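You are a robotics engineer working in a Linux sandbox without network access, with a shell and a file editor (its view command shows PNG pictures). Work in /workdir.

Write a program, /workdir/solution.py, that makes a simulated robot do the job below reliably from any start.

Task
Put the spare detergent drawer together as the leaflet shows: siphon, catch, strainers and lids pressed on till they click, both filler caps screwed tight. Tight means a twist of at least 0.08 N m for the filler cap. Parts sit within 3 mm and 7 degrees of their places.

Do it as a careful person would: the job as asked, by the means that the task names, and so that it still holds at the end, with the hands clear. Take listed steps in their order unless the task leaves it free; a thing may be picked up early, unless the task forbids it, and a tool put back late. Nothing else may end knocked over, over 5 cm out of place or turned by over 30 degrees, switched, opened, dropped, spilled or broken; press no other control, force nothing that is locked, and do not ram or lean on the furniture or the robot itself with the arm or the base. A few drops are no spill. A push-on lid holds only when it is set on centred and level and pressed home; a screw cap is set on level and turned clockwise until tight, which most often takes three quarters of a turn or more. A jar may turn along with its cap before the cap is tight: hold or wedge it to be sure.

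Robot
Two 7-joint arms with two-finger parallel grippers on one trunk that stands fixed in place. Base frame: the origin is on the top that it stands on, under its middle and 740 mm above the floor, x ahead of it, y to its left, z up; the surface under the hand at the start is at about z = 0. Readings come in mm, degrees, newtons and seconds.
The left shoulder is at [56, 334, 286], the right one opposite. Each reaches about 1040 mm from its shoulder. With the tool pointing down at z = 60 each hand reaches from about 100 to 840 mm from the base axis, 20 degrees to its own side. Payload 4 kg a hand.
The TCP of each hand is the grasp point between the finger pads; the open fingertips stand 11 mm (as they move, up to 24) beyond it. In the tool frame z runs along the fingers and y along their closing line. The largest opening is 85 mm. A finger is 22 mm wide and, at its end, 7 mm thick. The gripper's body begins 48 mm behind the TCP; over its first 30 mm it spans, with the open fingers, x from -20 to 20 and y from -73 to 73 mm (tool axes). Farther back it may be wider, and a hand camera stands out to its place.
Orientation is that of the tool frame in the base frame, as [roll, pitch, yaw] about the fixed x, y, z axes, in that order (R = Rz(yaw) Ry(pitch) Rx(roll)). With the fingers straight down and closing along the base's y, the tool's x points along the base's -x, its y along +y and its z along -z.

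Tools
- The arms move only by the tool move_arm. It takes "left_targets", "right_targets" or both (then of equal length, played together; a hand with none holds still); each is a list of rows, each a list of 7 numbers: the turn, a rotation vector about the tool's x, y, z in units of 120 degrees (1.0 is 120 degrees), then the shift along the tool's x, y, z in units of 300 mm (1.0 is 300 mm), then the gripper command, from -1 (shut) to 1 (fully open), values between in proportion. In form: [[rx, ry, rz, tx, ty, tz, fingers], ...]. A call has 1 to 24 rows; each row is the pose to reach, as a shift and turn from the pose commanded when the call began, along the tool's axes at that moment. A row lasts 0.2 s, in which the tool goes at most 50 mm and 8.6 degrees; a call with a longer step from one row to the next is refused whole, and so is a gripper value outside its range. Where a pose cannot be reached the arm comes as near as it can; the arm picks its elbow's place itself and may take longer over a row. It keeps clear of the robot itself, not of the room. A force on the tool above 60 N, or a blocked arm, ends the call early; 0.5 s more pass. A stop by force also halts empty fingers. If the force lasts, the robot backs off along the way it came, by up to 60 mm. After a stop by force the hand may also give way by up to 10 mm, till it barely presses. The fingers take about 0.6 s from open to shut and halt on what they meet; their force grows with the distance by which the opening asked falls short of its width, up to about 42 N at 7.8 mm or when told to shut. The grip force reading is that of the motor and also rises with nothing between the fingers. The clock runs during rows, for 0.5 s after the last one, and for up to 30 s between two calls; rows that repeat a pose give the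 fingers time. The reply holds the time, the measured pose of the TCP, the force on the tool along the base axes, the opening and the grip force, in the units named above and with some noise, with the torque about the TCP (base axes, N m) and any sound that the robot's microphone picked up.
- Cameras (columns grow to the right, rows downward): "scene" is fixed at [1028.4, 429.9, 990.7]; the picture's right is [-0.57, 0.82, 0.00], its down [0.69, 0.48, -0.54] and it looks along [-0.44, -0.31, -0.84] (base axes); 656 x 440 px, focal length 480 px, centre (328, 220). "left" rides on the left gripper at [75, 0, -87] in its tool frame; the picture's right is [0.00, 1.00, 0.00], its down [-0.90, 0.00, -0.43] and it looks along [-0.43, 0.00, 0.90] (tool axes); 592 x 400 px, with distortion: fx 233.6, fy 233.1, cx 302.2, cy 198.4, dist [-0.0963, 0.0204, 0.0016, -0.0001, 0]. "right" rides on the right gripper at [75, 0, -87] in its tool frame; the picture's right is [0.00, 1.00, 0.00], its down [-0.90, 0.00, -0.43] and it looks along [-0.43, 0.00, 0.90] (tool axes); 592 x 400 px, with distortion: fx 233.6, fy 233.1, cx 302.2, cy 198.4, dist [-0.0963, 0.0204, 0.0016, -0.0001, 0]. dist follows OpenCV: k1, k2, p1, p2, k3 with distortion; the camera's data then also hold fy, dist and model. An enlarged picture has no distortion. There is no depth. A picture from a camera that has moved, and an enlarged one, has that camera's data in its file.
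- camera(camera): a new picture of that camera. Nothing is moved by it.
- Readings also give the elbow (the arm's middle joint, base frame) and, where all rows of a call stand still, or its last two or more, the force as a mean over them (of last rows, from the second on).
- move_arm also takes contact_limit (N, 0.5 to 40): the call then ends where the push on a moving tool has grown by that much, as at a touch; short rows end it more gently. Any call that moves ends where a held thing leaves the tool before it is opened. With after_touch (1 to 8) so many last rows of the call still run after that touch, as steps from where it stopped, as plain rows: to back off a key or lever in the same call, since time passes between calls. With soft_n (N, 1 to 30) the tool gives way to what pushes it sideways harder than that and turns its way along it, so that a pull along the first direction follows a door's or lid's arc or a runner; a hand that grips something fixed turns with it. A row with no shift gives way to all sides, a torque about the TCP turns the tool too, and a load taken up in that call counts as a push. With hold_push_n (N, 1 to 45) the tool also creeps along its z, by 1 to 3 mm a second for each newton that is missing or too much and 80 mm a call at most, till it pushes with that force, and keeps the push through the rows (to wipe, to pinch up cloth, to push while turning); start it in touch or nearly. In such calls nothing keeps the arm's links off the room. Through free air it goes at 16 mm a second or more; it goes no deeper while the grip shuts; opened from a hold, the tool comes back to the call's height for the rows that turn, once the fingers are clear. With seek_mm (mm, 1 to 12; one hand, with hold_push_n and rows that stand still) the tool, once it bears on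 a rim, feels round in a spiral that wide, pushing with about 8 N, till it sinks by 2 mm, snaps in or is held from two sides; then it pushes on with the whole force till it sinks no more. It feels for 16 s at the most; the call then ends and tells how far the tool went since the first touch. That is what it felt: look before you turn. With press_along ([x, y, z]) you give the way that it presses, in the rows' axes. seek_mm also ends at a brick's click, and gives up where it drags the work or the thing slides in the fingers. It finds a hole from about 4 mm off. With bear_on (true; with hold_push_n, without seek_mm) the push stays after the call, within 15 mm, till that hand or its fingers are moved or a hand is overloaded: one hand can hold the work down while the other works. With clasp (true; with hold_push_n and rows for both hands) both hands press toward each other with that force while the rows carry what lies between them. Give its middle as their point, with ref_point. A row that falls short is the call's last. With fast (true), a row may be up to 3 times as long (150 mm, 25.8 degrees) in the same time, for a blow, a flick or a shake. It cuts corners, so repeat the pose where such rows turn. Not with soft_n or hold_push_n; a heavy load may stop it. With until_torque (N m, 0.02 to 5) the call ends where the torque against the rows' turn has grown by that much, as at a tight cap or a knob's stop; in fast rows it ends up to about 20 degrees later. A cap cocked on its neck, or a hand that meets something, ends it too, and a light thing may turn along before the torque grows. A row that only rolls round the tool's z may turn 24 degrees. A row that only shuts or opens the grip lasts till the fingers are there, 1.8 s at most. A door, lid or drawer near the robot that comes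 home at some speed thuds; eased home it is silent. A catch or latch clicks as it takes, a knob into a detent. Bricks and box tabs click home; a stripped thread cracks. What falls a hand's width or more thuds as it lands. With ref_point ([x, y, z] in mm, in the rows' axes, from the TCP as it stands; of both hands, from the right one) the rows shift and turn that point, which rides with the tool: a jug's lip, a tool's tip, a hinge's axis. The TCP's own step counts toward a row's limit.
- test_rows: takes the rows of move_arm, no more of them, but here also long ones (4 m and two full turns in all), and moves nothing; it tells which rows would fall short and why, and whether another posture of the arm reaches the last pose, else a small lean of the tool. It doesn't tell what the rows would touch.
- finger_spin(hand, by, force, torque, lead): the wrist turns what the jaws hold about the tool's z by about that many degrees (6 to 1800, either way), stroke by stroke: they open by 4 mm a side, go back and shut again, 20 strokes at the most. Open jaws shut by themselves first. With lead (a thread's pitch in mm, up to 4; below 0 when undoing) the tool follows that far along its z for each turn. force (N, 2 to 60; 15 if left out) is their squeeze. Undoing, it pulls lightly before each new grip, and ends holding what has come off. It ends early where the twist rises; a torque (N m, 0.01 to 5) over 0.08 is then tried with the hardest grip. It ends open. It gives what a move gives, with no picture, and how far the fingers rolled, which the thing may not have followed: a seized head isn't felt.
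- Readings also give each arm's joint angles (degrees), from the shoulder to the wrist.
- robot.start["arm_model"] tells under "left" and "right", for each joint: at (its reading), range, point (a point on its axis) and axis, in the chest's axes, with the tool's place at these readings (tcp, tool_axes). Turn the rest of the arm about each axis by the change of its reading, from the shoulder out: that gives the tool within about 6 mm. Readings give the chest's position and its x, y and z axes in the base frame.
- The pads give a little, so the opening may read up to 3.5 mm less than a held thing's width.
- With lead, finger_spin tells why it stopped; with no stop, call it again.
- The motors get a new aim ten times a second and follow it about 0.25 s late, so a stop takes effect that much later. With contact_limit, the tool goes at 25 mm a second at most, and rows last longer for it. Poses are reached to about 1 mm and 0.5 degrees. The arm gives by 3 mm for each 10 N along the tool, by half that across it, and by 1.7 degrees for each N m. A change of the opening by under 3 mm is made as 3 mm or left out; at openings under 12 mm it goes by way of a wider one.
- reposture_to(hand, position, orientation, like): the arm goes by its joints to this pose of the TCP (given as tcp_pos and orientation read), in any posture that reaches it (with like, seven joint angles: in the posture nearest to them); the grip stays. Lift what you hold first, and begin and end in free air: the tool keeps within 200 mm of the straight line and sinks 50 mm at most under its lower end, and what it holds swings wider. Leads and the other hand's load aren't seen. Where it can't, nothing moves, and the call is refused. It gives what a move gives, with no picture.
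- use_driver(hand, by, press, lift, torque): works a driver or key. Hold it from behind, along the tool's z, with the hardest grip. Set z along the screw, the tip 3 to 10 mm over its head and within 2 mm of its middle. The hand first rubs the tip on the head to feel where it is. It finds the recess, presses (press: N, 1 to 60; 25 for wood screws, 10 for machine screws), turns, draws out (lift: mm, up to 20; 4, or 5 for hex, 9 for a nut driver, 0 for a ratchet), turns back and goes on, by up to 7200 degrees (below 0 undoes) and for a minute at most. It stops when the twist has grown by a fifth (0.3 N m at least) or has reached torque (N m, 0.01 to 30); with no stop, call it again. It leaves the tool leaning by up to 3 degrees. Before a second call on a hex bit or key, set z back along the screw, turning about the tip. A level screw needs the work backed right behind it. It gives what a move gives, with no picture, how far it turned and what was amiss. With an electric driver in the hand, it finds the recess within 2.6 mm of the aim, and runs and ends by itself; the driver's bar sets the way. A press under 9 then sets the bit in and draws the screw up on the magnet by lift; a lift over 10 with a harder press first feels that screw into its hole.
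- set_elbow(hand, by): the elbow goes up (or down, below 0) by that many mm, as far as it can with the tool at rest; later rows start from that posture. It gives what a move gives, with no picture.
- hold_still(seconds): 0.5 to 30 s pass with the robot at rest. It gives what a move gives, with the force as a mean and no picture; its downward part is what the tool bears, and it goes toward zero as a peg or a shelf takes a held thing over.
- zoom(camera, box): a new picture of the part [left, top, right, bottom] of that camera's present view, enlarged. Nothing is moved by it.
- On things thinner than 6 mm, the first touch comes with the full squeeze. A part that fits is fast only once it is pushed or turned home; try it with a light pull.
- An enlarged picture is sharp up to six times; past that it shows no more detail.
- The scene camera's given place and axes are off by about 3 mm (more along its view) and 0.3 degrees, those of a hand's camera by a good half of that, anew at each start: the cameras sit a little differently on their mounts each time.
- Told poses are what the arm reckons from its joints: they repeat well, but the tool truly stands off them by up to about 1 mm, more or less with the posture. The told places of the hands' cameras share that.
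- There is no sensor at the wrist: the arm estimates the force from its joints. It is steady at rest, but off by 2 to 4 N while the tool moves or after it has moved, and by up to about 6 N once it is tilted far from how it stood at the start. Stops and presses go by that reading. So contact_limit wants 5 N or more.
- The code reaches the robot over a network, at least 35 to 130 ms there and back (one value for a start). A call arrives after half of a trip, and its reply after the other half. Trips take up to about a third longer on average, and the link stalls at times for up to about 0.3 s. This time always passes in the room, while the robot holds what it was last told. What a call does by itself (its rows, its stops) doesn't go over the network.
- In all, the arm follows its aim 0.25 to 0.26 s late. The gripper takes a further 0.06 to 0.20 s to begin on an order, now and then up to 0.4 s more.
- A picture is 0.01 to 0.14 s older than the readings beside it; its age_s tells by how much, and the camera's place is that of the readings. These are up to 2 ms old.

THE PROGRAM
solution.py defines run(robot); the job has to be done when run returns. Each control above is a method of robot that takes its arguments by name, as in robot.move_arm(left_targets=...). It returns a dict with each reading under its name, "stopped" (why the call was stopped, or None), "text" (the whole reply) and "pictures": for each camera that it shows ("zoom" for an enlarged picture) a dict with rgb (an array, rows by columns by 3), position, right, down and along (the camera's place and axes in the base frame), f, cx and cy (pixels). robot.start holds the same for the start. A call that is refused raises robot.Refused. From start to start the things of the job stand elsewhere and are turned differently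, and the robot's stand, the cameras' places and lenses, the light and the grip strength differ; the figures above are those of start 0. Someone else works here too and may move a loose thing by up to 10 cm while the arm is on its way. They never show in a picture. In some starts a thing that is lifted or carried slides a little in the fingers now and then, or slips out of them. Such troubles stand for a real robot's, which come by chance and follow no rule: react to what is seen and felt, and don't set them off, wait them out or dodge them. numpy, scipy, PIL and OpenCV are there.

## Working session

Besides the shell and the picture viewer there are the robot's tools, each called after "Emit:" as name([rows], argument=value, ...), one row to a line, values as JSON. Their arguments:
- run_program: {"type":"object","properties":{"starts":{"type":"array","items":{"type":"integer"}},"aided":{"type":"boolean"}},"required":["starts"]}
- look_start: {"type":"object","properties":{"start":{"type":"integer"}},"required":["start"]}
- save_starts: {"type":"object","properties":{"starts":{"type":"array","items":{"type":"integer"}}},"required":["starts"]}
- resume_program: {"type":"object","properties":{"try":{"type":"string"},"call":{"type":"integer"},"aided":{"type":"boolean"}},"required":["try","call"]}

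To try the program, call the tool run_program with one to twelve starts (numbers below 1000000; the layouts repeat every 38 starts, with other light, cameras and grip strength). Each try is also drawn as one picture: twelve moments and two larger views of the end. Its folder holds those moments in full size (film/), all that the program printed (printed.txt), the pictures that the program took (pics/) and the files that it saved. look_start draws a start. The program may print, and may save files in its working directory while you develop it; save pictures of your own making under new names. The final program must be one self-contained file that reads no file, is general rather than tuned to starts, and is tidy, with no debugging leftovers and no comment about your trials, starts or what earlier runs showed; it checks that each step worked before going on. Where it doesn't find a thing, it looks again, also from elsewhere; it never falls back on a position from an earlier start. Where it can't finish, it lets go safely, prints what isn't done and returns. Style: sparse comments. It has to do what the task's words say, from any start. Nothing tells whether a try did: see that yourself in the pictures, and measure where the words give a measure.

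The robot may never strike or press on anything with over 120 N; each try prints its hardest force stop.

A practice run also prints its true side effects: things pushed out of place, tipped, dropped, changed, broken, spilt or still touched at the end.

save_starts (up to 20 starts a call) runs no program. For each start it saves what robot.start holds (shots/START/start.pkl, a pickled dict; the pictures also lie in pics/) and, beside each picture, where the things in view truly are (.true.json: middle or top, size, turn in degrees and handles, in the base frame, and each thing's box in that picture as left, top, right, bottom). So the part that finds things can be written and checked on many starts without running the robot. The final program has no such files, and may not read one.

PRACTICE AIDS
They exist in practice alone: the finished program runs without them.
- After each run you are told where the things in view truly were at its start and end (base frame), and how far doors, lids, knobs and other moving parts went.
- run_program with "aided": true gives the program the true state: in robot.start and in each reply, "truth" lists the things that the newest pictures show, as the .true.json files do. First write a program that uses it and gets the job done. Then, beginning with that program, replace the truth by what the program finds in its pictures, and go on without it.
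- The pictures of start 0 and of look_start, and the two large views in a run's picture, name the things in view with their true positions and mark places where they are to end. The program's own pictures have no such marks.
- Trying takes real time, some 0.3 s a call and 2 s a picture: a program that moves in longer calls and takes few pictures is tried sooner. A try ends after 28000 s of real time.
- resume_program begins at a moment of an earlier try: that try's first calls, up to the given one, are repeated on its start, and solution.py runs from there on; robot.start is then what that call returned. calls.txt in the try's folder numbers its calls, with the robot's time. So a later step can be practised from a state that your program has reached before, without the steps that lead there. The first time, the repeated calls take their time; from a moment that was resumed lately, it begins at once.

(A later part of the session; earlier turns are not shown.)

Emit:
run_program(starts=[581,5,20,30,12,8], aided=true)

```text
start 581: the program ran to its end; ended at 149 s after 142 calls; force stops 0; side effects: dose tray is still touched; picture: runs/072_start581/film.png
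truly, at the start (base frame, mm): detergent drawer tray middle [263.0, -230.0, 23.0], turned -87.0 degrees; powder flap middle [369.0, -13.0, 32.0], turned 79.0 degrees; drawer front middle [424.0, -350.0, 37.0], turned -100.0 degrees; detergent tank middle [222.0, -76.0, 30.0], turned -94.0 degrees; softener tank middle [249.0, -445.0, 30.0], turned -101.0 degrees; siphon cap middle [516.0, -559.0, 11.0], turned 116.0 degrees; strainer middle [424.0, -37.0, 9.0], turned -47.0 degrees; detergent tank lid middle [211.0, 64.0, 11.0], turned 74.0 degrees; filler cap middle [460.0, 40.0, 8.0], turned 5.0 degrees; strainer middle [320.0, -367.0, 9.0], turned -55.0 degrees; softener tank lid middle [19.0, -495.0, 11.0], turned 150.0 degrees; filler cap middle [122.0, -630.0, 8.0], turned 109.0 degrees; leaflet middle [592.0, -213.0, 133.0], turned -94.0 degrees; catch block middle [378.0, 80.0, 9.0], turned -90.0 degrees; plastic cup middle [598.0, -870.0, 50.0], turned -90.0 degrees; dish brush middle [598.0, 280.0, 20.0], turned -82.0 degrees
truly, at the end (base frame, mm): detergent drawer tray middle [397.0, 149.0, 428.0], turned -56.0 degrees; powder flap middle [369.0, -13.0, 32.0], turned 79.0 degrees; drawer front middle [424.0, -350.0, 37.0], turned -100.0 degrees; detergent tank middle [222.0, -76.0, 30.0], turned -94.0 degrees; softener tank middle [249.0, -445.0, 30.0], turned -101.0 degrees; siphon cap middle [516.0, -559.0, 11.0], turned 116.0 degrees; release catch middle [46.0, 84.0, 9.0], turned 139.0 degrees; strainer middle [424.0, -37.0, 9.0], turned -47.0 degrees; detergent tank lid middle [211.0, 64.0, 11.0], turned 74.0 degrees; filler cap middle [460.0, 40.0, 8.0], turned 5.0 degrees; strainer middle [320.0, -367.0, 9.0], turned -55.0 degrees; softener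 tank lid middle [19.0, -495.0, 11.0], turned 150.0 degrees; filler cap middle [122.0, -630.0, 8.0], turned 109.0 degrees
FAIL  [0]

start 5: the program ran to its end; ended at 1244 s after 894 calls; force stops 0; side effects: none; picture: runs/072_start5/film.png
truly, at the start (base frame, mm): detergent drawer tray middle [385.0, -205.0, 23.0], turned 124.0 degrees; powder flap middle [388.0, 20.0, 32.0], turned -122.0 degrees; drawer front middle [439.0, -464.0, 37.0], turned 47.0 degrees; detergent tank middle [79.0, -154.0, 30.0], turned -136.0 degrees; softener tank middle [562.0, -318.0, 30.0], turned 26.0 degrees; siphon cap middle [738.0, -456.0, 11.0], turned -165.0 degrees; release catch middle [333.0, -30.0, 9.0], turned -141.0 degrees; strainer middle [88.0, 83.0, 9.0], turned 144.0 degrees; detergent tank lid middle [233.0, -8.0, 11.0], turned -38.0 degrees; strainer middle [512.0, -496.0, 9.0], turned 57.0 degrees; softener tank lid middle [281.0, -431.0, 11.0], turned 32.0 degrees; filler cap middle [585.0, -463.0, 8.0], turned -9.0 degrees; leaflet middle [666.0, -59.0, 133.0], turned -39.0 degrees; catch block middle [211.0, 112.0, 9.0], turned -45.0 degrees
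truly, at the end (base frame, mm): detergent drawer tray middle [382.0, -259.0, 23.0], turned 123.0 degrees; powder flap middle [383.0, -257.0, 36.0], turned 123.0 degrees; drawer front middle [439.0, -464.0, 37.0], turned 47.0 degrees; detergent tank middle [79.0, -154.0, 30.0], turned -136.0 degrees; softener tank middle [562.0, -318.0, 30.0], turned 26.0 degrees; siphon cap middle [738.0, -456.0, 11.0], turned -165.0 degrees; release catch middle [333.0, -30.0, 9.0], turned -141.0 degrees; strainer middle [88.0, 83.0, 9.0], turned 144.0 degrees; detergent tank lid middle [233.0, -8.0, 11.0], turned -38.0 degrees; filler cap middle [91.0, -9.0, 8.0], turned 113.0 degrees; strainer middle [512.0, -496.0, 9.0], turned 57.0 degrees; softener tank lid middle [281.0, -431.0, 11.0], turned 32.0 degrees; filler cap middle [585.0, -463.0, 8.0], turned -9.0 degrees; leaflet middle [666.0, -59.0, 133.0], turned -39.0 degrees; catch block middle [211.0, 112.0, 9.0], turned -45.0 degrees; dish brush middle [225.0, 409.0, 20.0], turned -37.0 degrees
OK a

start 20: the program ran to its end; ended at 1412 s after 1045 calls; force stops 0; side effects: none; picture: runs/072_start20/film.png
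truly, at the start (base frame, mm): detergent drawer tray middle [375.0, 23.0, 23.0], turned -88.0 degrees; powder flap middle [475.0, 204.0, 32.0], turned -118.0 degrees; drawer front middle [428.0, -191.0, 37.0], turned -89.0 degrees; detergent tank middle [127.0, 12.0, 30.0], turned 27.0 degrees; softener tank middle [177.0, -219.0, 30.0], turned 7.0 degrees; siphon cap middle [290.0, -106.0, 11.0], turned 26.0 degrees; release catch middle [514.0, 304.0, 9.0], turned 74.0 degrees; strainer middle [216.0, 283.0, 9.0], turned 6.0 degrees; detergent tank lid middle [299.0, 188.0, 11.0], turned -105.0 degrees; filler cap middle [329.0, 413.0, 8.0], turned -171.0 degrees; strainer middle [418.0, -333.0, 9.0], turned 32.0 degrees; softener tank lid middle [297.0, -256.0, 11.0], turned 171.0 degrees; filler cap middle [381.0, -433.0, 8.0], turned 52.0 degrees; catch block middle [428.0, 330.0, 9.0], turned -90.0 degrees; dish brush middle [648.0, 530.0, 20.0], turned -82.0 degrees; leaflet middle [651.0, -3.0, 133.0], turned -96.0 degrees
truly, at the end (base frame, mm): detergent drawer tray middle [358.0, 9.0, 23.0], turned -87.0 degrees; powder flap middle [356.0, 8.0, 36.0], turned 93.0 degrees; drawer front middle [428.0, -191.0, 37.0], turned -89.0 degrees; detergent tank middle [124.0, 10.0, 30.0], turned 25.0 degrees; softener tank middle [177.0, -219.0, 30.0], turned 7.0 degrees; siphon cap middle [304.0, -146.0, 11.0], turned 110.0 degrees; release catch middle [514.0, 304.0, 9.0], turned 74.0 degrees; strainer middle [216.0, 283.0, 9.0], turned 6.0 degrees; detergent tank lid middle [299.0, 190.0, 11.0], turned -105.0 degrees; filler cap middle [329.0, 413.0, 8.0], turned -171.0 degrees; strainer middle [418.0, -333.0, 9.0], turned 32.0 degrees; softener tank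 lid middle [297.0, -256.0, 11.0], turned 171.0 degrees; filler cap middle [381.0, -433.0, 8.0], turned 52.0 degrees; leaflet middle [651.0, -3.0, 133.0], turned -96.0 degrees; catch block middle [428.0, 330.0, 9.0], turned -90.0 degrees
OK a

start 30: the program ran to its end; ended at 1571 s after 1257 calls; force stops 0; side effects: none; picture: runs/072_start30/film.png
truly, at the start (base frame, mm): detergent drawer tray middle [325.0, 0.0, 23.0], turned -90.0 degrees; powder flap middle [236.0, 366.0, 32.0], turned -120.0 degrees; drawer front middle [475.0, -89.0, 37.0], turned -94.0 degrees; detergent tank middle [330.0, 154.0, 30.0], turned -88.0 degrees; softener tank middle [194.0, -195.0, 30.0], turned -34.0 degrees; siphon cap middle [387.0, -327.0, 11.0], turned 120.0 degrees; release catch middle [558.0, 163.0, 9.0], turned 103.0 degrees; strainer middle [134.0, 230.0, 9.0], turned 133.0 degrees; detergent tank lid middle [276.0, 264.0, 11.0], turned 108.0 degrees; filler cap middle [505.0, 301.0, 8.0], turned -136.0 degrees; strainer middle [153.0, -321.0, 9.0], turned -74.0 degrees; softener tank lid middle [361.0, -214.0, 11.0], turned 122.0 degrees; filler cap middle [284.0, -412.0, 8.0], turned 46.0 degrees; catch block middle [428.0, 330.0, 9.0], turned -90.0 degrees; leaflet middle [651.0, -88.0, 133.0], turned -93.0 degrees; dish brush middle [648.0, 530.0, 20.0], turned -82.0 degrees
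truly, at the end (base frame, mm): detergent drawer tray middle [265.0, 29.0, 23.0], turned -96.0 degrees; powder flap middle [196.0, -212.0, 31.0], turned -40.0 degrees; drawer front middle [475.0, -89.0, 37.0], turned -94.0 degrees; detergent tank middle [330.0, 155.0, 30.0], turned -88.0 degrees; softener tank middle [194.0, -195.0, 30.0], turned -34.0 degrees; siphon cap middle [387.0, -327.0, 11.0], turned 120.0 degrees; release catch middle [558.0, 163.0, 9.0], turned 103.0 degrees; strainer middle [134.0, 230.0, 9.0], turned 133.0 degrees; detergent tank lid middle [276.0, 264.0, 11.0], turned 108.0 degrees; filler cap middle [505.0, 301.0, 8.0], turned -136.0 degrees; strainer middle [153.0, -321.0, 9.0], turned -74.0 degrees; softener tank lid middle [361.0, -214.0, 11.0], turned 122.0 degrees; filler cap middle [284.0, -412.0, 8.0], turned 46.0 degrees; leaflet middle [651.0, -88.0, 133.0], turned -93.0 degrees; plastic cup middle [648.0, -620.0, 50.0], turned -90.0 degrees
FAIL a [2]

start 12: the program ran to its end; ended at 1554 s after 1303 calls; force stops 0; side effects: none; picture: runs/072_start12/film.png
truly, at the start (base frame, mm): detergent drawer tray middle [331.0, 112.0, 23.0], turned -93.0 degrees; powder flap middle [341.0, 340.0, 32.0], turned 63.0 degrees; drawer front middle [418.0, -116.0, 37.0], turned -79.0 degrees; detergent tank middle [275.0, 250.0, 30.0], turned -87.0 degrees; softener tank middle [172.0, -56.0, 30.0], turned 89.0 degrees; siphon cap middle [278.0, -266.0, 11.0], turned 150.0 degrees; release catch middle [249.0, 447.0, 9.0], turned -109.0 degrees; strainer middle [98.0, 152.0, 9.0], turned 152.0 degrees; detergent tank lid middle [427.0, 523.0, 11.0], turned 100.0 degrees; filler cap middle [220.0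, 541.0, 8.0], turned 30.0 degrees; strainer middle [325.0, -71.0, 9.0], turned 84.0 degrees; softener tank lid middle [271.0, -188.0, 11.0], turned 92.0 degrees; filler cap middle [119.0, -210.0, 8.0], turned -44.0 degrees; catch block middle [428.0, 430.0, 9.0], turned -90.0 degrees; leaflet middle [623.0, 126.0, 133.0], turned -76.0 degrees; dish brush middle [648.0, 630.0, 20.0], turned -82.0 degrees
truly, at the end (base frame, mm): detergent drawer tray middle [352.0, 114.0, 23.0], turned -93.0 degrees; powder flap middle [191.0, -64.0, 36.0], turned 171.0 degrees; drawer front middle [418.0, -116.0, 37.0], turned -79.0 degrees; detergent tank middle [275.0, 250.0, 30.0], turned -87.0 degrees; softener tank middle [171.0, -56.0, 30.0], turned 91.0 degrees; siphon cap middle [278.0, -266.0, 11.0], turned 150.0 degrees; release catch middle [249.0, 447.0, 9.0], turned -109.0 degrees; detergent tank lid middle [427.0, 523.0, 11.0], turned 100.0 degrees; filler cap middle [220.0, 541.0, 8.0], turned 30.0 degrees; strainer middle [325.0, -71.0, 9.0], turned 84.0 degrees; softener tank lid middle [271.0, -188.0, 11.0], turned 92.0 degrees; filler cap middle [119.0, -210.0, 8.0], turned -44.0 degrees
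FAIL a [2]

start 8: the program ran to its end; ended at 1502 s after 1118 calls; force stops 0; side effects: none; picture: runs/072_start8/film.png
truly, at the start (base frame, mm): detergent drawer tray middle [365.0, -5.0, 23.0], turned -108.0 degrees; powder flap middle [133.0, 403.0, 32.0], turned 17.0 degrees; drawer front middle [443.0, -228.0, 37.0], turned 64.0 degrees; detergent tank middle [288.0, 158.0, 30.0], turned -95.0 degrees; softener tank middle [161.0, 1.0, 30.0], turned -161.0 degrees; siphon cap middle [177.0, -190.0, 11.0], turned -153.0 degrees; release catch middle [488.0, 174.0, 9.0], turned 4.0 degrees; strainer middle [542.0, 346.0, 9.0], turned -102.0 degrees; detergent tank lid middle [416.0, 251.0, 11.0], turned -87.0 degrees; filler cap middle [241.0, 255.0, 8.0], turned 147.0 degrees; strainer middle [292.0, -201.0, 9.0], turned 86.0 degrees; softener tank lid middle [246.0, -320.0, 11.0], turned 103.0 degrees; filler cap middle [381.0, -422.0, 8.0], turned 156.0 degrees; catch block middle [428.0, 330.0, 9.0], turned -90.0 degrees; dish brush middle [648.0, 530.0, 20.0], turned -82.0 degrees; leaflet middle [652.0, -4.0, 133.0], turned -84.0 degrees
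truly, at the end (base frame, mm): detergent drawer tray middle [391.0, -7.0, 23.0], turned -81.0 degrees; powder flap middle [338.0, -15.0, 13.0], turned -81.0 degrees; drawer front middle [446.0, -243.0, 37.0], turned 56.0 degrees; detergent tank middle [288.0, 158.0, 30.0], turned -95.0 degrees; softener tank middle [162.0, 2.0, 30.0], turned -160.0 degrees; siphon cap middle [177.0, -190.0, 11.0], turned -153.0 degrees; release catch middle [488.0, 174.0, 9.0], turned 4.0 degrees; strainer middle [542.0, 346.0, 9.0], turned -102.0 degrees; detergent tank lid middle [416.0, 251.0, 11.0], turned -87.0 degrees; filler cap middle [241.0, 255.0, 8.0], turned 147.0 degrees; strainer middle [292.0, -201.0, 9.0], turned 86.0 degrees; softener tank lid middle [246.0, -320.0, 11.0], turned 103.0 degrees; filler cap middle [381.0, -422.0, 8.0], turned 156.0 degrees; leaflet middle [652.0, -4.0, 133.0], turned -84.0 degrees; catch block middle [428.0, 330.0, 9.0], turned -90.0 degrees
FAIL a [0]
```

```bash
cd /workdir && cat > st <<'E'
#!/bin/bash
# st RUN_startN t0 t1 : story
grep -h "DROP\|STAYED F\|TROUBLE\|get_out\|drag\|pour\|put_aside\|Error\|insert\|slide_d" runs/$1/log.txt | awk -v a=${2:-0} -v b=${3:-9999} '$1+0>=a && $1+0<=b' | sed 's/  */ /g; s/powder //g; s/#[0-9]* //; s/ cost.*//; s/TROUBLE the/!/; s/stopped in row . (.* hand): the//' | cut -c1-75 | awk '{k=$0; sub(/^ *[0-9.]+ /,"",k); if(k!=p) printf "%s%d %s", (n>1?" x" n "; ":"; "), $1, k; n=(k==p)?n+1:1; p=k}'; echo
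E
chmod +x st; for s in 581 30 12 8 5 20; do echo "== $s"; ./st 072_start$s; done
```

```text
== 581
; 81 ! left hand has no free way
== 30
; 58 DROP tray at [207.4 42. 30. ]; 81 insert flap; 85 ! drawer is not where it was; 97 insert flap; 111 fit71 insert flap s=0.64 n=0.66 d=[-0. -0.3 -0.7] r=[-0.1 -0.1 0. ]; 111 get_out flap tray; 111 put_aside flap; 111 drag flap; 129 ! flap does not budge; 136 drag flap; 153 ! flap does not budge; 160 drag flap x4; 240 ! flap does not budge; 249 drag flap x6; 373 ! flap does not budge; 381 drag flap x9; 561 ! flap does not budge; 568 drag flap x7; 731 ! flap does not budge; 737 drag flap; 756 ! flap does not budge; 766 drag flap; 792 ! flap does not budge; 799 drag flap; 816 ! flap does not budge; 823 drag flap x2; 862 ! flap does not budge; 866 drag flap; 884 ! flap does not budge; 894 drag flap; 920 ! flap does not budge; 928 drag flap x5; 1044 ! flap does not get to its place; 1051 get_out flap tray; 1051 pour tray x2; 1192 TROUBLE not found: flap; 1192 put_aside tray; 1334 TROUBLE not found: flap x3; 0  if _T[0]>_MAXT: raise KeyError('time'); 0 KeyError: 'time'
== 12
; 82 DROP tray at [243.6 87. 30. ]; 99 insert flap; 106 ! drawer is not where it was; 121 insert flap; 143 fit76 insert flap s=0.78 n=0.56 d=[0.1 -0.1 -0.5] r=[-0. -0.1 0.2]; 143 put_aside tray; 174 get_out flap tray; 174 put_aside flap; 174 drag flap; 192 ! flap does not budge; 192 drag flap x3; 259 ! flap does not budge; 259 drag flap x3; 333 ! flap does not budge; 343 drag flap x6; 478 ! flap does not budge; 483 drag flap; 500 ! flap does not budge; 508 drag flap x2; 548 ! flap does not budge; 554 drag flap; 573 ! flap does not budge; 580 drag flap; 603 ! flap does not budge; 609 drag flap; 627 ! flap does not budge; 633 drag flap; 651 ! flap does not budge; 651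 drag flap x2; 696 ! flap does not budge; 717 drag flap; 739 ! flap does not budge; 746 drag flap; 765 ! flap does not budge; 765 get_out flap tray; 765 pour tray x2; 907 TROUBLE not found: flap; 907 put_aside tray; 1049 TROUBLE not found: flap x3; 0  if _T[0]>_MAXT: raise KeyError('time'); 0 KeyError: 'time'
== 8
; 64 DROP tray at [335. -72.3 30. ]; 85 insert flap; 93 ! drawer is not where it was; 107 insert flap; 123 fit74 insert flap s=0.85 n=0.35 d=[0.9 -0.3 -0.4] r=[0.8 0. 0.1]; 123 get_out flap tray; 123 put_aside flap; 123 drag flap x14; 435 ! flap does not budge; 442 drag flap x7; 590 ! flap does not budge; 597 drag flap x4; 681 ! flap does not budge; 691 drag flap x5; 806 ! flap does not budge; 811 drag flap x10; 1052 ! flap does not get to its place; 1059 get_out flap tray; 1059 pour tray x2; 1116 put_aside tray; 1144 drag flap; 1245 DROP flap from [431.9 58.7 84.7]; 1248 ! flap has slipped from the left hand; 1253 get_out flap tray; 1253 pour tray x2; 1277 TROUBLE reposture_to was refused: it found no way there; nothing mov; 1312 put_aside tray; 1333 DROP tray; 1336 ! tray has slipped from the right hand; 1499 DROP flap from [340.9 -13.7 85.4]; 1502 ! flap has slipped from the left hand; 0  if _T[0]>_MAXT: raise KeyError('time'); 0 KeyError: 'time'
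== 5
; 74 DROP tray at [186.6 257.8 30. ]; 94 insert flap; 99 ! drawer is not where it was; 140 put_aside tray; 147 ! right hand has no free way x2; 217 insert flap; 236 fit82 insert flap s=0.78 n=0.55 d=[0.3 -0.1 -1. ] r=[-0.3 -0. -0.7]; 236 get_out flap tray; 236 put_aside flap; 236 drag flap; 252 ! flap does not budge; 259 drag flap; 277 ! flap does not budge; 284 drag flap; 301 ! flap does not budge; 307 drag flap; 323 ! flap does not budge; 336 drag flap; 359 ! flap does not budge; 359 drag flap x2; 402 ! flap does not budge; 402 drag flap x2; 448 ! flap does not budge; 448 drag flap; 471 ! flap does not budge; 480 drag flap; 503 ! flap does not budge; 510 drag flap; 528 ! flap does not budge; 532 drag flap; 550 ! flap does not budge; 556 drag flap; 573 ! flap does not budge; 607 drag flap x3; 674 ! flap does not budge; 674 get_out flap tray; 674 pour tray x2; 738 put_aside tray; 796 DROP flap from [ 396.4 -289.3 84.2]; 799 ! flap has slipped from the right hand; 803 get_out flap tray; 803 pour tray x2; 867 put_aside flap; 912 put_aside tray; 925 DROP tray; 928 ! tray has slipped from the right hand; 1042 DROP flap from [ 377.3 -241.1 83.9]; 1045 ! flap has slipped from the right hand; 1050 get_out flap tray; 1050 pour tray x2; 1107 put_aside tray; 1130 drag flap; 1222 insert flap; 1243 fit128 insert flap s=0.60 n=0.57 d=[-0.7 -0.3 -1.7] r=[-1. 1.4 0.1]
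== 20
; 62 DROP tray at [244.4 38.3 30. ]; 77 insert flap; 81 ! drawer is not where it was; 98 insert flap; 130 fit75 insert flap s=0.73 n=0.55 d=[-0.1 0.3 -1.8] r=[-0.1 0.6 -0. ]; 130 put_aside tray; 160 get_out flap tray; 160 put_aside flap; 160 drag flap x2; 201 ! flap does not budge; 208 drag flap; 226 ! flap does not budge; 226 drag flap x4; 317 ! flap does not budge; 328 drag flap; 350 ! flap does not budge; 354 drag flap; 371 ! flap does not budge; 377 drag flap x3; 436 ! flap does not budge; 443 drag flap x5; 551 ! flap does not budge; 562 drag flap; 593 ! flap does not budge; 598 drag flap x2; 636 ! flap does not budge; 636 drag flap x3; 701 ! flap does not budge; 706 drag flap; 726 ! flap does not budge; 759 drag flap; 785 ! flap does not budge; 785 drag flap; 808 ! flap does not budge; 815 get_out flap tray; 815 pour tray x2; 874 put_aside tray; 936 DROP flap from [315.6 16.3 84.4]; 939 ! flap has slipped from the left hand; 943 get_out flap tray; 943 pour tray x2; 1036 put_aside tray; 1055 DROP tray; 1058 ! tray has slipped from the left hand; 1083 ! tray is no longer where it was x3; 1216 DROP flap from [397. 66.9 85. ]; 1219 ! flap has slipped from the right hand; 1222 get_out flap tray; 1222 pour tray x2; 1295 put_aside flap; 1341 put_aside tray; 1387 insert flap; 1411 fit128 insert flap s=0.59 n=0.57 d=[0.6 -0.2 -1.3] r=[0.1 -0.4 -0.1]
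```

```bash
cd /workdir && export OPENBLAS_NUM_THREADS=1 && grep -h "search$" runs/072_start30/log.txt runs/072_start12/log.txt | tail -12; cat > /tmp/v.py <<'E'
exec(open('/workdir/dev/replay.py').read())
ims=[]
for R,at in (('runs/072_start30',(196,-212,31)),('runs/072_start12',(191,-64,36))):
    TR=pickle.load(open(R+'/truth.pkl','rb')); G=groups(R,700,1400); c=[]
    for g in G:
        t=[t for t in TR.get(g[0],[]) if 'flap' in t['name'] and np.linalg.norm(np.subtract(t['centre'],at))<8]
        if not t: continue
        v=View(pic(R,g[0])); d=v.eye-at; px=v.project(np.array(at,float))
        if v.inside(px[None],50)[0]: c.append((np.degrees(np.arccos(unit(d)[2])),g[0],px,v,t[0]))
    c.sort(key=lambda x:x[0]); print(len(G),[(round(x[0]),x[1]) for x in c[:8]],c[0][4]['tilt'],c[0][4]['foot_top_z'])
    for a,n,px,v,_ in c[:6]:
        u,w=px.astype(int); im=pic(R,n)['rgb'][w-50:w+50,u-50:u+50,::-1]; im=cv2.resize(im,(240,240),interpolation=cv2.INTER_CUBIC); im=(255*(im/255)**.7).astype(np.uint8)
        cv2.putText(im,str(n),(5,20),0,.6,(0,0,255),2); ims.append(im)
sheet(ims,6,1)
E
python3 /tmp/v.py
```

```text
   4.8 #11 search
   4.8 #66 search
 118.6 #126 search
 333.0 #323 search
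 573.7 #535 search
 704.4 #641 search
 817.2 #713 search
 930.2 #767 search
1049.8 #868 search
1192.0 #1011 search
1376.8 #1175 search
  File "solution.py", line 1849, in search
92 [(13, 1118), (13, 1189), (17, 1198), (17, 1122), (19, 1133), (23, 1165), (23, 1015), (23, 1200)] 90 [2.0, 59.0]
81 [(4, 986), (5, 1217), (8, 1050), (10, 993), (12, 1238), (15, 890), (18, 1020), (20, 1097)] 164 [3.0, 70.0]
```

View /tmp/m.png

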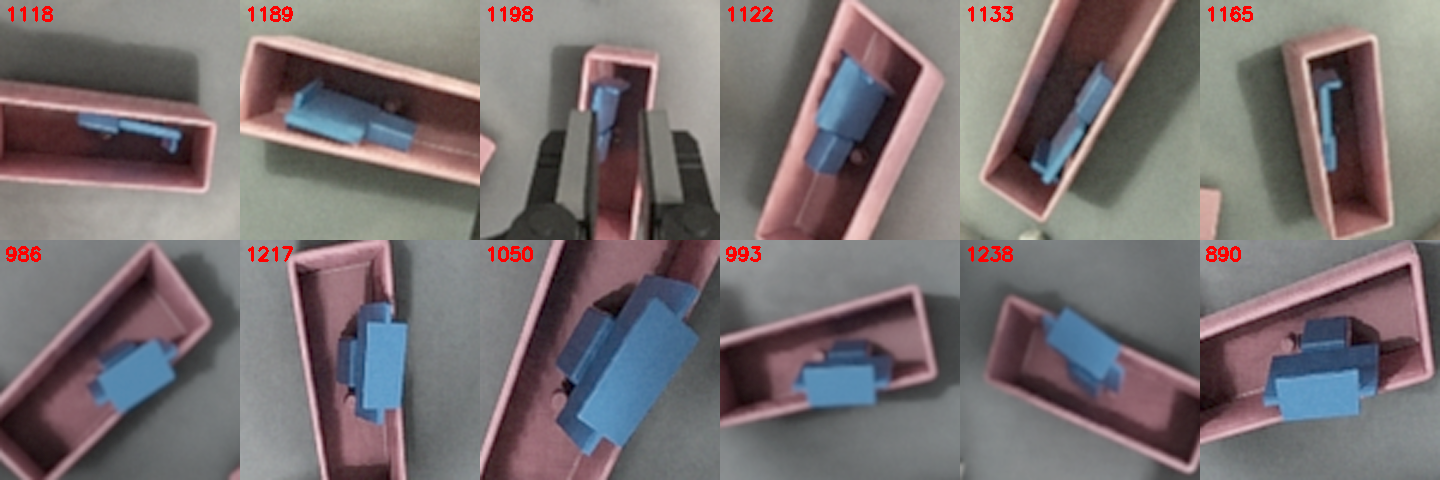

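```bash
cd /workdir && export OPENBLAS_NUM_THREADS=1 && grep -n "rests" src/*.py | cut -c1-170; python3 - <<'E'
exec(open('dev/sub.py').read())
sub('src/b_parts.py',"""                 is_vessel=False):""","""                 is_vessel=False, propped=()):""",
"""        self.rests = [pose(aligned(unit(np.array(down, float)), -Z)) for down in downs]
        for rest in self.rests:
            rest[:2, 3] = -apply(rest, shape.middle)[:2]
            rest[2, 3] = max(solid.radius - apply(rest, solid.points)[:, 2].min() for solid in shape.solids)
""","""        self.ways = [pose(aligned(unit(np.array(down, float)), -Z)) for down in downs + propped]
        for way in self.ways:
            way[:2, 3] = -apply(way, shape.middle)[:2]
            way[2, 3] = max(solid.radius - apply(way, solid.points)[:, 2].min() for solid in shape.solids)
        self.rests = self.ways[:len(downs)]  # the ways in which it needs nothing to lean on
""",
"""        ((20, 10, (0, 64)), Z, Y, (-1,), (0,), AWKWARD, 30), ((36, 22, (0, 4)), Y, -Z, (-12,), (0,), AWKWARD, 45)])
""","""        ((20, 10, (0, 64)), Z, Y, (-1,), (0,), AWKWARD, 30), ((36, 22, (0, 4)), Y, -Z, (-12,), (0,), AWKWARD, 45),
        (faces, Y, X, (-2,), (0,), AWKWARD, 15)], propped=(-X, Z))
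""")
sub('src/g_search.py',"kind.rests[way], kind.coloured","kind.ways[way], kind.coloured","enumerate(kind.rests[:ways])","enumerate(kind.ways[:ways])")
sub('src/h_sight.py',"ways=len(thing.kind.rests)","ways=len(thing.kind.ways)")
sub('src/i_job.py',"if (t.fast or t is self.tray) and t.distance(point) < 60]","if t.T[2, 2] > 0.9 and t.distance(point) < 60]")
sub('dev/e28.py',"p.fast=False; _LEFT[0]=2","p.fast=False; p.put(p.T); _LEFT[0]=2","self.part.name=='powder flap' and","self.part.tumbled and not self.part.base and self.part.name=='powder flap' and",
"job.follow(t,pl.carry(T))","job.follow(t,pl.carry(T) or pl.carry_near(T0@pose(turn(Z,180))))")
E
cat dev/lib.py | head -8; cat > /tmp/v.py <<'E'
exec(open('/workdir/dev/replay.py').read())
for R,s,a,b in (('runs/072_start30',1175,1176,1215),('runs/072_start12',None,986,1060),('runs/071_start5',None,444,500)):
    S=sorted(int(f[-8:-4]) for f in glob.glob(R+'/state*.pkl')); s=max(k for k in S if k<=a)
    TR=pickle.load(open(R+'/truth.pkl','rb'))
    for g in groups(R,a,b)[:6]:
        job=state(R+f'/state{s:04d}.pkl'); p=job.parts[0]; h=which(job,R,g[0]); v=rig(job,R,g,h,0)
        job.scan(h,v[0],[p]); t=[(t['centre'],t['tilt']) for t in TR.get(g[0],[]) if 'flap' in t['name']]
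        print(R,g[0],t,p.known and (p.middle,round(tilt_of(p.T)),round(p.worth,2),Planner(job.room,p).can_take()))
E
python3 /tmp/v.py
```

```text
src/b_parts.py:123:        self.rests = [pose(aligned(unit(np.array(down, float)), -Z)) for down in downs]
src/b_parts.py:124:        for rest in self.rests:
src/f_plan.py:370:        lying = min(kind.rests, key=lambda rest: np.abs(rest[2, :3] @ kind.symmetries[:, :3, :3]
src/f_plan.py:372:        rests = [lying] + [rest for rest in kind.rests if rest is not lying and (rest[2, 2] > 0.99 or any_way)]
src/f_plan.py:373:        for spot, rest in itertools.product(self.free_spots(obstacles, part.shape.reach, 3), rests):
src/g_search.py:38:    rest, shape = kind.rests[way], kind.coloured
src/g_search.py:90:    middles = spots + apply(kind.rests[0], kind.shape.middle)
src/g_search.py:94:    for way, rest in enumerate(kind.rests[:ways]):
src/h_sight.py:88:        rest, R = max(itertools.product(thing.kind.rests, turns), key=lambda pair: pair[0][2, :3] @ pair[1][2])
src/h_sight.py:214:        spot = functools.partial(sightings, thing.kind, [whole], ways=len(thing.kind.rests))
import glob,json,pickle,sys,time,os
os.chdir('/workdir'); sys.path.insert(0,'/workdir')
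SRC=''.join(open(f).read() for f in sorted(glob.glob(os.environ.get('SRC','src')+'/*.py')))
open('/tmp/all.py','w').write(SRC); exec(compile(SRC,'/tmp/all.py','exec'))
exec(open('dev/truth.py').read())
from ortho import load
from mont import mont
from lay import things as truth_of
runs/072_start30 1176 [([196.0, -212.0, 31.0], 90)] (array([ 191.2, -212. ,   27.1]), 91, np.float64(0.47), False)
runs/072_start30 1178 [([196.0, -212.0, 31.0], 90)] False
runs/072_start30 1180 [([196.0, -212.0, 31.0], 90)] False
runs/072_start30 1182 [([196.0, -212.0, 31.0], 90)] False
runs/072_start30 1189 [([196.0, -212.0, 31.0], 90)] (array([ 192.7, -212.9,   30.9]), 91, np.float64(0.31), False)
runs/072_start30 1194 [([196.0, -212.0, 31.0], 90)] False
runs/072_start12 986 [([191.0, -64.0, 36.0], 164)] (array([191.3, -72.7,  31.5]), 177, np.float64(0.88), True)
runs/072_start12 993 [([191.0, -64.0, 36.0], 164)] (array([189.6, -68.6,  33.1]), 172, np.float64(0.43), True)
runs/072_start12 1003 [([191.0, -64.0, 36.0], 164)] (array([187.9, -67.2,  33.7]), 170, np.float64(0.36), True)
runs/072_start12 1013 [([191.0, -64.0, 36.0], 164)] False
runs/072_start12 1020 [([191.0, -64.0, 36.0], 164)] (array([190.6, -64.5,  33.4]), 164, np.float64(0.25), True)
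runs/072_start12 1032 [([191.0, -64.0, 36.0], 164)] (array([189. , -63.3,  37.1]), 166, np.float64(0.38), True)
runs/071_start5 444 [([348.0, -230.0, 31.0], 90)] (array([ 349.6, -229.7,   25.5]), 92, np.float64(0.61), True)
runs/071_start5 454 [([348.0, -230.0, 31.0], 90)] (array([ 346.3, -228.9,   29.6]), 87, np.float64(0.54), True)
runs/071_start5 460 [([348.0, -230.0, 31.0], 90)] (array([ 346.7, -230.6,   27.8]), 89, np.float64(0.46), True)
runs/071_start5 469 [([348.0, -230.0, 31.0], 90)] (array([ 348.5, -231.1,   32.4]), 89, np.float64(0.61), True)
runs/071_start5 474 [([348.0, -230.0, 31.0], 90)] (array([ 346. , -227.3,   36.4]), 101, np.float64(0.49), False)
runs/071_start5 483 [([348.0, -230.0, 31.0], 90)] False
```

```bash
cd /workdir && export OPENBLAS_NUM_THREADS=1 && sed -i 's/_MAXT=1500/_MAXT=1000/' dev/e28.py && python3 dev/build.py dev/spy.py dev/e20.py dev/e27.py dev/e28.py
```

```text
(no output)
```

Emit:
run_program(starts=[581,30,12,16,25,34], aided=true)

```text
start 581: the program ran to its end; ended at 166 s after 151 calls; force stops 0; side effects: dose tray is still touched; picture: runs/073_start581/film.png
truly, at the start (base frame, mm): detergent drawer tray middle [263.0, -230.0, 23.0], turned -87.0 degrees; powder flap middle [369.0, -13.0, 32.0], turned 79.0 degrees; drawer front middle [424.0, -350.0, 37.0], turned -100.0 degrees; detergent tank middle [222.0, -76.0, 30.0], turned -94.0 degrees; softener tank middle [249.0, -445.0, 30.0], turned -101.0 degrees; siphon cap middle [516.0, -559.0, 11.0], turned 116.0 degrees; strainer middle [424.0, -37.0, 9.0], turned -47.0 degrees; detergent tank lid middle [211.0, 64.0, 11.0], turned 74.0 degrees; filler cap middle [460.0, 40.0, 8.0], turned 5.0 degrees; strainer middle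 [320.0, -367.0, 9.0], turned -55.0 degrees; softener tank lid middle [19.0, -495.0, 11.0], turned 150.0 degrees; filler cap middle [122.0, -630.0, 8.0], turned 109.0 degrees; leaflet middle [592.0, -213.0, 133.0], turned -94.0 degrees; catch block middle [378.0, 80.0, 9.0], turned -90.0 degrees; plastic cup middle [598.0, -870.0, 50.0], turned -90.0 degrees; dish brush middle [598.0, 280.0, 20.0], turned -82.0 degrees
truly, at the end (base frame, mm): detergent drawer tray middle [296.0, 190.0, 305.0], turned -35.0 degrees; powder flap middle [369.0, -13.0, 32.0], turned 79.0 degrees; drawer front middle [424.0, -350.0, 37.0], turned -100.0 degrees; detergent tank middle [222.0, -76.0, 30.0], turned -94.0 degrees; softener tank middle [249.0, -445.0, 30.0], turned -101.0 degrees; siphon cap middle [516.0, -559.0, 11.0], turned 116.0 degrees; strainer middle [424.0, -37.0, 9.0], turned -47.0 degrees; detergent tank lid middle [211.0, 64.0, 11.0], turned 74.0 degrees; filler cap middle [460.0, 40.0, 8.0], turned 5.0 degrees; strainer middle [320.0, -367.0, 9.0], turned -55.0 degrees; softener tank lid middle [19.0, -495.0, 11.0], turned 150.0 degrees; filler cap middle [122.0, -630.0, 8.0], turned 109.0 degrees; catch block middle [378.0, 80.0, 9.0], turned -90.0 degrees
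FAIL  [0]

start 30: the program ran to its end; ended at 759 s after 474 calls; force stops 0; side effects: none; picture: runs/073_start30/film.png
truly, at the start (base frame, mm): detergent drawer tray middle [325.0, 0.0, 23.0], turned -90.0 degrees; powder flap middle [236.0, 366.0, 32.0], turned -120.0 degrees; drawer front middle [475.0, -89.0, 37.0], turned -94.0 degrees; detergent tank middle [330.0, 154.0, 30.0], turned -88.0 degrees; softener tank middle [194.0, -195.0, 30.0], turned -34.0 degrees; siphon cap middle [387.0, -327.0, 11.0], turned 120.0 degrees; release catch middle [558.0, 163.0, 9.0], turned 103.0 degrees; strainer middle [134.0, 230.0, 9.0], turned 133.0 degrees; detergent tank lid middle [276.0, 264.0, 11.0], turned 108.0 degrees; filler cap middle [505.0, 301.0, 8.0], turned -136.0 degrees; strainer middle [153.0, -321.0, 9.0], turned -74.0 degrees; softener tank lid middle [361.0, -214.0, 11.0], turned 122.0 degrees; filler cap middle [284.0, -412.0, 8.0], turned 46.0 degrees; catch block middle [428.0, 330.0, 9.0], turned -90.0 degrees; leaflet middle [651.0, -88.0, 133.0], turned -93.0 degrees; dish brush middle [648.0, 530.0, 20.0], turned -82.0 degrees
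truly, at the end (base frame, mm): detergent drawer tray middle [345.0, -14.0, 23.0], turned -90.0 degrees; powder flap middle [343.0, -13.0, 36.0], turned 90.0 degrees; drawer front middle [475.0, -89.0, 37.0], turned -94.0 degrees; detergent tank middle [330.0, 154.0, 30.0], turned -88.0 degrees; softener tank middle [192.0, -203.0, 30.0], turned -33.0 degrees; siphon cap middle [387.0, -327.0, 11.0], turned 120.0 degrees; release catch middle [558.0, 163.0, 9.0], turned 103.0 degrees; strainer middle [134.0, 230.0, 9.0], turned 133.0 degrees; detergent tank lid middle [276.0, 264.0, 11.0], turned 108.0 degrees; filler cap middle [505.0, 301.0, 8.0], turned -136.0 degrees; strainer middle [153.0, -321.0, 9.0], turned -74.0 degrees; softener tank lid middle [361.0, -214.0, 11.0], turned 122.0 degrees; filler cap middle [284.0, -412.0, 8.0], turned 46.0 degrees; leaflet middle [651.0, -88.0, 133.0], turned -93.0 degrees; catch block middle [428.0, 330.0, 9.0], turned -90.0 degrees
OK a

start 12: the program ran to its end; ended at 699 s after 341 calls; force stops 0; side effects: none; picture: runs/073_start12/film.png
truly, at the start (base frame, mm): detergent drawer tray middle [331.0, 112.0, 23.0], turned -93.0 degrees; powder flap middle [341.0, 340.0, 32.0], turned 63.0 degrees; drawer front middle [418.0, -116.0, 37.0], turned -79.0 degrees; detergent tank middle [275.0, 250.0, 30.0], turned -87.0 degrees; softener tank middle [172.0, -56.0, 30.0], turned 89.0 degrees; siphon cap middle [278.0, -266.0, 11.0], turned 150.0 degrees; release catch middle [249.0, 447.0, 9.0], turned -109.0 degrees; strainer middle [98.0, 152.0, 9.0], turned 152.0 degrees; detergent tank lid middle [427.0, 523.0, 11.0], turned 100.0 degrees; filler cap middle [220.0, 541.0, 8.0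], turned 30.0 degrees; strainer middle [325.0, -71.0, 9.0], turned 84.0 degrees; softener tank lid middle [271.0, -188.0, 11.0], turned 92.0 degrees; filler cap middle [119.0, -210.0, 8.0], turned -44.0 degrees; catch block middle [428.0, 430.0, 9.0], turned -90.0 degrees; leaflet middle [623.0, 126.0, 133.0], turned -76.0 degrees; dish brush middle [648.0, 630.0, 20.0], turned -82.0 degrees
truly, at the end (base frame, mm): detergent drawer tray middle [391.0, 111.0, 23.0], turned 16.0 degrees; powder flap middle [392.0, 109.0, 36.0], turned 16.0 degrees; drawer front middle [418.0, -116.0, 37.0], turned -79.0 degrees; detergent tank middle [275.0, 250.0, 30.0], turned -87.0 degrees; softener tank middle [172.0, -56.0, 30.0], turned 89.0 degrees; siphon cap middle [278.0, -266.0, 11.0], turned 150.0 degrees; release catch middle [249.0, 447.0, 9.0], turned -109.0 degrees; strainer middle [98.0, 152.0, 9.0], turned 152.0 degrees; detergent tank lid middle [427.0, 523.0, 11.0], turned 100.0 degrees; filler cap middle [220.0, 541.0, 8.0], turned 30.0 degrees; strainer middle [325.0, -71.0, 9.0], turned 84.0 degrees; softener tank lid middle [271.0, -188.0, 11.0], turned 92.0 degrees; filler cap middle [119.0, -210.0, 8.0], turned -44.0 degrees; leaflet middle [623.0, 126.0, 133.0], turned -76.0 degrees; catch block middle [428.0, 430.0, 9.0], turned -90.0 degrees
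FAIL a [2]

start 16: the program ran to its end; ended at 135 s after 148 calls; force stops 0; side effects: dose tray is still touched; picture: runs/073_start16/film.png
truly, at the start (base frame, mm): detergent drawer tray middle [296.0, -173.0, 23.0], turned -87.0 degrees; powder flap middle [261.0, 140.0, 32.0], turned -27.0 degrees; drawer front middle [397.0, -555.0, 37.0], turned 13.0 degrees; detergent tank middle [316.0, -33.0, 30.0], turned 92.0 degrees; softener tank middle [326.0, -352.0, 30.0], turned -32.0 degrees; siphon cap middle [277.0, -472.0, 11.0], turned -137.0 degrees; release catch middle [629.0, 53.0, 9.0], turned 140.0 degrees; strainer middle [61.0, -177.0, 9.0], turned 87.0 degrees; detergent tank lid middle [352.0, 51.0, 11.0], turned -87.0 degrees; filler cap middle [220.0, 208.0, 8.0], turned 102.0 degrees; strainer middle [219.0, -402.0, 9.0], turned 32.0 degrees; filler cap middle [444.0, -355.0, 8.0], turned 129.0 degrees; leaflet middle [600.0, -253.0, 133.0], turned -86.0 degrees; catch block middle [428.0, 130.0, 9.0], turned -90.0 degrees; dish brush middle [648.0, 330.0, 20.0], turned -82.0 degrees
truly, at the end (base frame, mm): detergent drawer tray middle [264.0, 110.0, 287.0], turned -65.0 degrees; powder flap middle [261.0, 140.0, 32.0], turned -27.0 degrees; drawer front middle [397.0, -555.0, 37.0], turned 13.0 degrees; detergent tank middle [316.0, -33.0, 30.0], turned 92.0 degrees; softener tank middle [326.0, -352.0, 30.0], turned -32.0 degrees; siphon cap middle [277.0, -472.0, 11.0], turned -137.0 degrees; release catch middle [629.0, 53.0, 9.0], turned 140.0 degrees; strainer middle [61.0, -177.0, 9.0], turned 87.0 degrees; detergent tank lid middle [352.0, 51.0, 11.0], turned -87.0 degrees; strainer middle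 [219.0, -402.0, 9.0], turned 32.0 degrees; filler cap middle [444.0, -355.0, 8.0], turned 129.0 degrees; catch block middle [428.0, 130.0, 9.0], turned -90.0 degrees
FAIL  [0]

start 25: the program ran to its end; ended at 1164 s after 799 calls; force stops 0; side effects: dose tray is still touched; picture: runs/073_start25/film.png
truly, at the start (base frame, mm): detergent drawer tray middle [325.0, 0.0, 23.0], turned -90.0 degrees; powder flap middle [337.0, 378.0, 32.0], turned 4.0 degrees; drawer front middle [435.0, -226.0, 37.0], turned 16.0 degrees; detergent tank middle [304.0, 150.0, 30.0], turned -90.0 degrees; softener tank middle [422.0, -441.0, 30.0], turned -74.0 degrees; siphon cap middle [267.0, -229.0, 11.0], turned 138.0 degrees; release catch middle [394.0, 275.0, 9.0], turned 69.0 degrees; strainer middle [469.0, 132.0, 9.0], turned 80.0 degrees; detergent tank lid middle [255.0, 278.0, 11.0], turned -83.0 degrees; filler cap middle [120.0, 1.0, 8.0], turned -14.0 degrees; strainer middle [459.0, -133.0, 9.0], turned 69.0 degrees; softener tank lid middle [248.0, -133.0, 11.0], turned 95.0 degrees; filler cap middle [510.0, -331.0, 8.0], turned -170.0 degrees; leaflet middle [615.0, 80.0, 133.0], turned -89.0 degrees; catch block middle [428.0, 330.0, 9.0], turned -90.0 degrees; dish brush middle [648.0, 530.0, 20.0], turned -82.0 degrees
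truly, at the end (base frame, mm): detergent drawer tray middle [463.0, -413.0, 478.0], turned -8.0 degrees; powder flap middle [524.0, 16.0, 32.0], turned 149.0 degrees; drawer front middle [435.0, -226.0, 37.0], turned 16.0 degrees; detergent tank middle [304.0, 150.0, 30.0], turned -90.0 degrees; softener tank middle [422.0, -441.0, 30.0], turned -74.0 degrees; siphon cap middle [267.0, -229.0, 11.0], turned 138.0 degrees; release catch middle [394.0, 275.0, 9.0], turned 69.0 degrees; strainer middle [469.0, 132.0, 9.0], turned 80.0 degrees; detergent tank lid middle [255.0, 278.0, 11.0], turned -83.0 degrees; filler cap middle [120.0, 1.0, 8.0], turned -14.0 degrees; strainer middle [459.0, -133.0, 9.0], turned 69.0 degrees; softener tank lid middle [250.0, -144.0, 11.0], turned 86.0 degrees; filler cap middle [510.0, -331.0, 8.0], turned -170.0 degrees; leaflet middle [615.0, 80.0, 133.0], turned -89.0 degrees; catch block middle [428.0, 330.0, 9.0], turned -90.0 degrees
FAIL a [1]

start 34: the program ran to its end; ended at 688 s after 468 calls; force stops 0; side effects: dose flap is still touched; picture: runs/073_start34/film.png
truly, at the start (base frame, mm): detergent drawer tray middle [309.0, 122.0, 23.0], turned -89.0 degrees; powder flap middle [90.0, 421.0, 32.0], turned 9.0 degrees; drawer front middle [443.0, -232.0, 37.0], turned -85.0 degrees; detergent tank middle [319.0, 270.0, 30.0], turned -91.0 degrees; softener tank middle [146.0, -105.0, 30.0], turned 96.0 degrees; siphon cap middle [274.0, -28.0, 11.0], turned 103.0 degrees; release catch middle [499.0, 174.0, 9.0], turned -57.0 degrees; strainer middle [192.0, 519.0, 9.0], turned -169.0 degrees; detergent tank lid middle [334.0, 343.0, 11.0], turned -92.0 degrees; filler cap middle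 [409.0, 537.0, 8.0], turned -82.0 degrees; strainer middle [118.0, 11.0, 9.0], turned -99.0 degrees; softener tank lid middle [309.0, -294.0, 11.0], turned 172.0 degrees; filler cap middle [119.0, -256.0, 8.0], turned -159.0 degrees; dish brush middle [648.0, 630.0, 20.0], turned -82.0 degrees; catch block middle [428.0, 430.0, 9.0], turned -90.0 degrees; leaflet middle [646.0, 178.0, 133.0], turned -87.0 degrees
truly, at the end (base frame, mm): detergent drawer tray middle [331.0, 125.0, 23.0], turned -89.0 degrees; powder flap middle [381.0, -59.0, 109.0], turned 60.0 degrees; drawer front middle [443.0, -232.0, 37.0], turned -85.0 degrees; detergent tank middle [319.0, 270.0, 30.0], turned -91.0 degrees; softener tank middle [145.0, -106.0, 30.0], turned 95.0 degrees; siphon cap middle [259.0, -97.0, 11.0], turned 23.0 degrees; release catch middle [499.0, 174.0, 9.0], turned -57.0 degrees; strainer middle [192.0, 519.0, 9.0], turned -169.0 degrees; detergent tank lid middle [334.0, 343.0, 11.0], turned -92.0 degrees; filler cap middle [409.0, 537.0, 8.0], turned -82.0 degrees; strainer middle [118.0, 11.0, 9.0], turned -99.0 degrees; softener tank lid middle [306.0, -295.0, 11.0], turned 170.0 degrees; filler cap middle [119.0, -256.0, 8.0], turned -159.0 degrees; catch block middle [428.0, 430.0, 9.0], turned -90.0 degrees; leaflet middle [646.0, 178.0, 133.0], turned -87.0 degrees
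FAIL a [0]
```

```bash
cd /workdir && sed -i 's/|insert\\|/|[0-9] insert [a-z ]*$\\|/' st; for s in 581 16 12 25 34 30; do echo "== $s"; ./st 073_start$s; tail -2 runs/073_start$s/log.txt | head -1 | cut -c1-100; done; ./ex 073_start16 30 140 14
```

```text
== 581
; 67 ! tray has slipped from the left hand; 108 ! left hand has no free way
<run_path>.Trouble: the left hand has no free way
== 16
; 75 ! left hand has no free way
<run_path>.Trouble: the left hand has no free way
== 12
; 69 DROP tray at [389.1 117. 30. ]; 84 insert flap; 89 ! drawer is not where it was; 107 insert flap; 131 put_aside tray; 131 !re is no way to bring the tray to its place x13; 172 put_aside tray; 172 !re is no way to bring the tray to its place x13; 216 put_aside tray; 216 !re is no way to bring the tray to its place x13; 257 put_aside tray; 257 !re is no way to bring the tray to its place x13; 299 put_aside tray; 299 !re is no way to bring the tray to its place x13; 354 put_aside tray; 354 !re is no way to bring the tray to its place x13; 397 put_aside tray; 397 !re is no way to bring the tray to its place x13; 439 put_aside tray; 439 !re is no way to bring the tray to its place x13; 486 put_aside tray; 486 !re is no way to bring the tray to its place x13; 526 put_aside tray; 526 !re is no way to bring the tray to its place x13; 569 put_aside tray; 569 !re is no way to bring the tray to its place x13; 608 put_aside tray; 608 !re is no way to bring the tray to its place x13; 652 put_aside tray; 652 !re is no way to bring the tray to its place x13; 0  File "solution.py", line 2421, in put_aside
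<run_path>.Trouble: there is no way to bring the tray to its place
== 25
; 63 DROP tray at [241.9 -18.5 30. ]; 83 insert flap; 89 ! drawer is not where it was; 102 insert flap; 117 ! flap sticks on its way in; 145 insert flap; 160 ! flap sticks on its way in; 163 insert flap; 178 ! flap sticks on its way in; 205 insert flap; 221 ! flap sticks on its way in; 223 insert flap; 238 ! flap sticks on its way in; 266 insert flap; 268 ! drawer is not where it was; 280 insert flap; 280 ! drawer is not where it was; 318 insert flap; 359 DROP flap from [192.9 -1.9 84.3]; 361 ! flap has slipped from the left hand; 382 get_out flap tray; 382 pour tray x2; 458 put_aside flap; 516 put_aside tray; 516 !re is no way to bring the tray to its place x13; 1163 ! flap has slipped from the left hand; 0  if _T[0]>_MAXT: raise KeyError('time'); 0 KeyError: 'time'
KeyError: 'time'
== 34
; 76 DROP tray at [ 330.8 -179.3 30. ]; 76 TROUBLE reposture_to was refused: it found no way there; nothing move x4; 95 insert flap; 103 ! drawer is not where it was; 129 insert flap; 147 ! drawer is not where it was; 174 put_aside tray; 233 insert flap; 271 DROP flap from [265. 180.3 85. ]; 274 ! flap has slipped from the right hand; 280 get_out flap tray; 280 pour tray x2; 337 put_aside tray; 358 DROP tray; 361 ! tray has slipped from the right hand; 492 DROP flap from [372.9 181.2 85. ]; 495 ! flap has slipped from the left hand; 501 get_out flap tray; 501 pour tray x2; 559 put_aside flap; 623 put_aside tray; 669 !re is no way to bring the flap to its place
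<run_path>.Trouble: there is no way to bring the powder flap to its place
== 30
; 66 DROP tray at [181.7 28.2 30. ]; 87 insert flap; 91 ! drawer is not where it was; 105 insert flap; 131 put_aside tray; 175 get_out flap tray; 175 pour tray x2; 245 put_aside tray; 302 TROUBLE reposture_to was refused: it found no way there; nothing mov; 317 DROP flap from [386.8 53.3 84.7]; 320 ! flap has slipped from the right hand; 324 get_out flap tray; 324 pour tray x2; 400 put_aside tray; 422 DROP tray; 425 ! tray has slipped from the left hand; 555 DROP flap from [383.3 53.6 84.9]; 558 ! flap has slipped from the left hand; 562 get_out flap tray; 562 pour tray x2; 639 put_aside tray; 742 insert flap
 758.9   fit123 check_drawer s=0.64 n=2.63 d=[1.1 -1. -0.6] r=[0. -0.  0.1]
 39.4 scan right softener li:0.50 siphon cap:+0.77 d=[1.9 0.4 0. ] a=179 strainer of:+0.47 d=[-2.4 -1.5 -0. ] a=0
 44.5 scan right filler cap :+0.53 d=[-0.9 -2.1 0. ] a=0
 44.5 #84 take tray cost 15 left
 65.5 fit5 low s=0.55 w=0.24 d=[-0.4 1.2 -0. ]
 70.5 #97 set_down tray cost 13 left
 75.8 TROUBLE the left hand has no free way
 77.2 #101 set_down tray cost 24 left
 81.2 TROUBLE the left hand has no free way
 82.6 #105 set_down tray cost 35 left
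 86.0 TROUBLE the left hand has no free way
 87.4 #109 set_down tray cost 46 left
 91.4 TROUBLE the left hand has no free way
 92.8 #113 set_down tray cost 57 left
 96.2 TROUBLE the left hand has no free way
```

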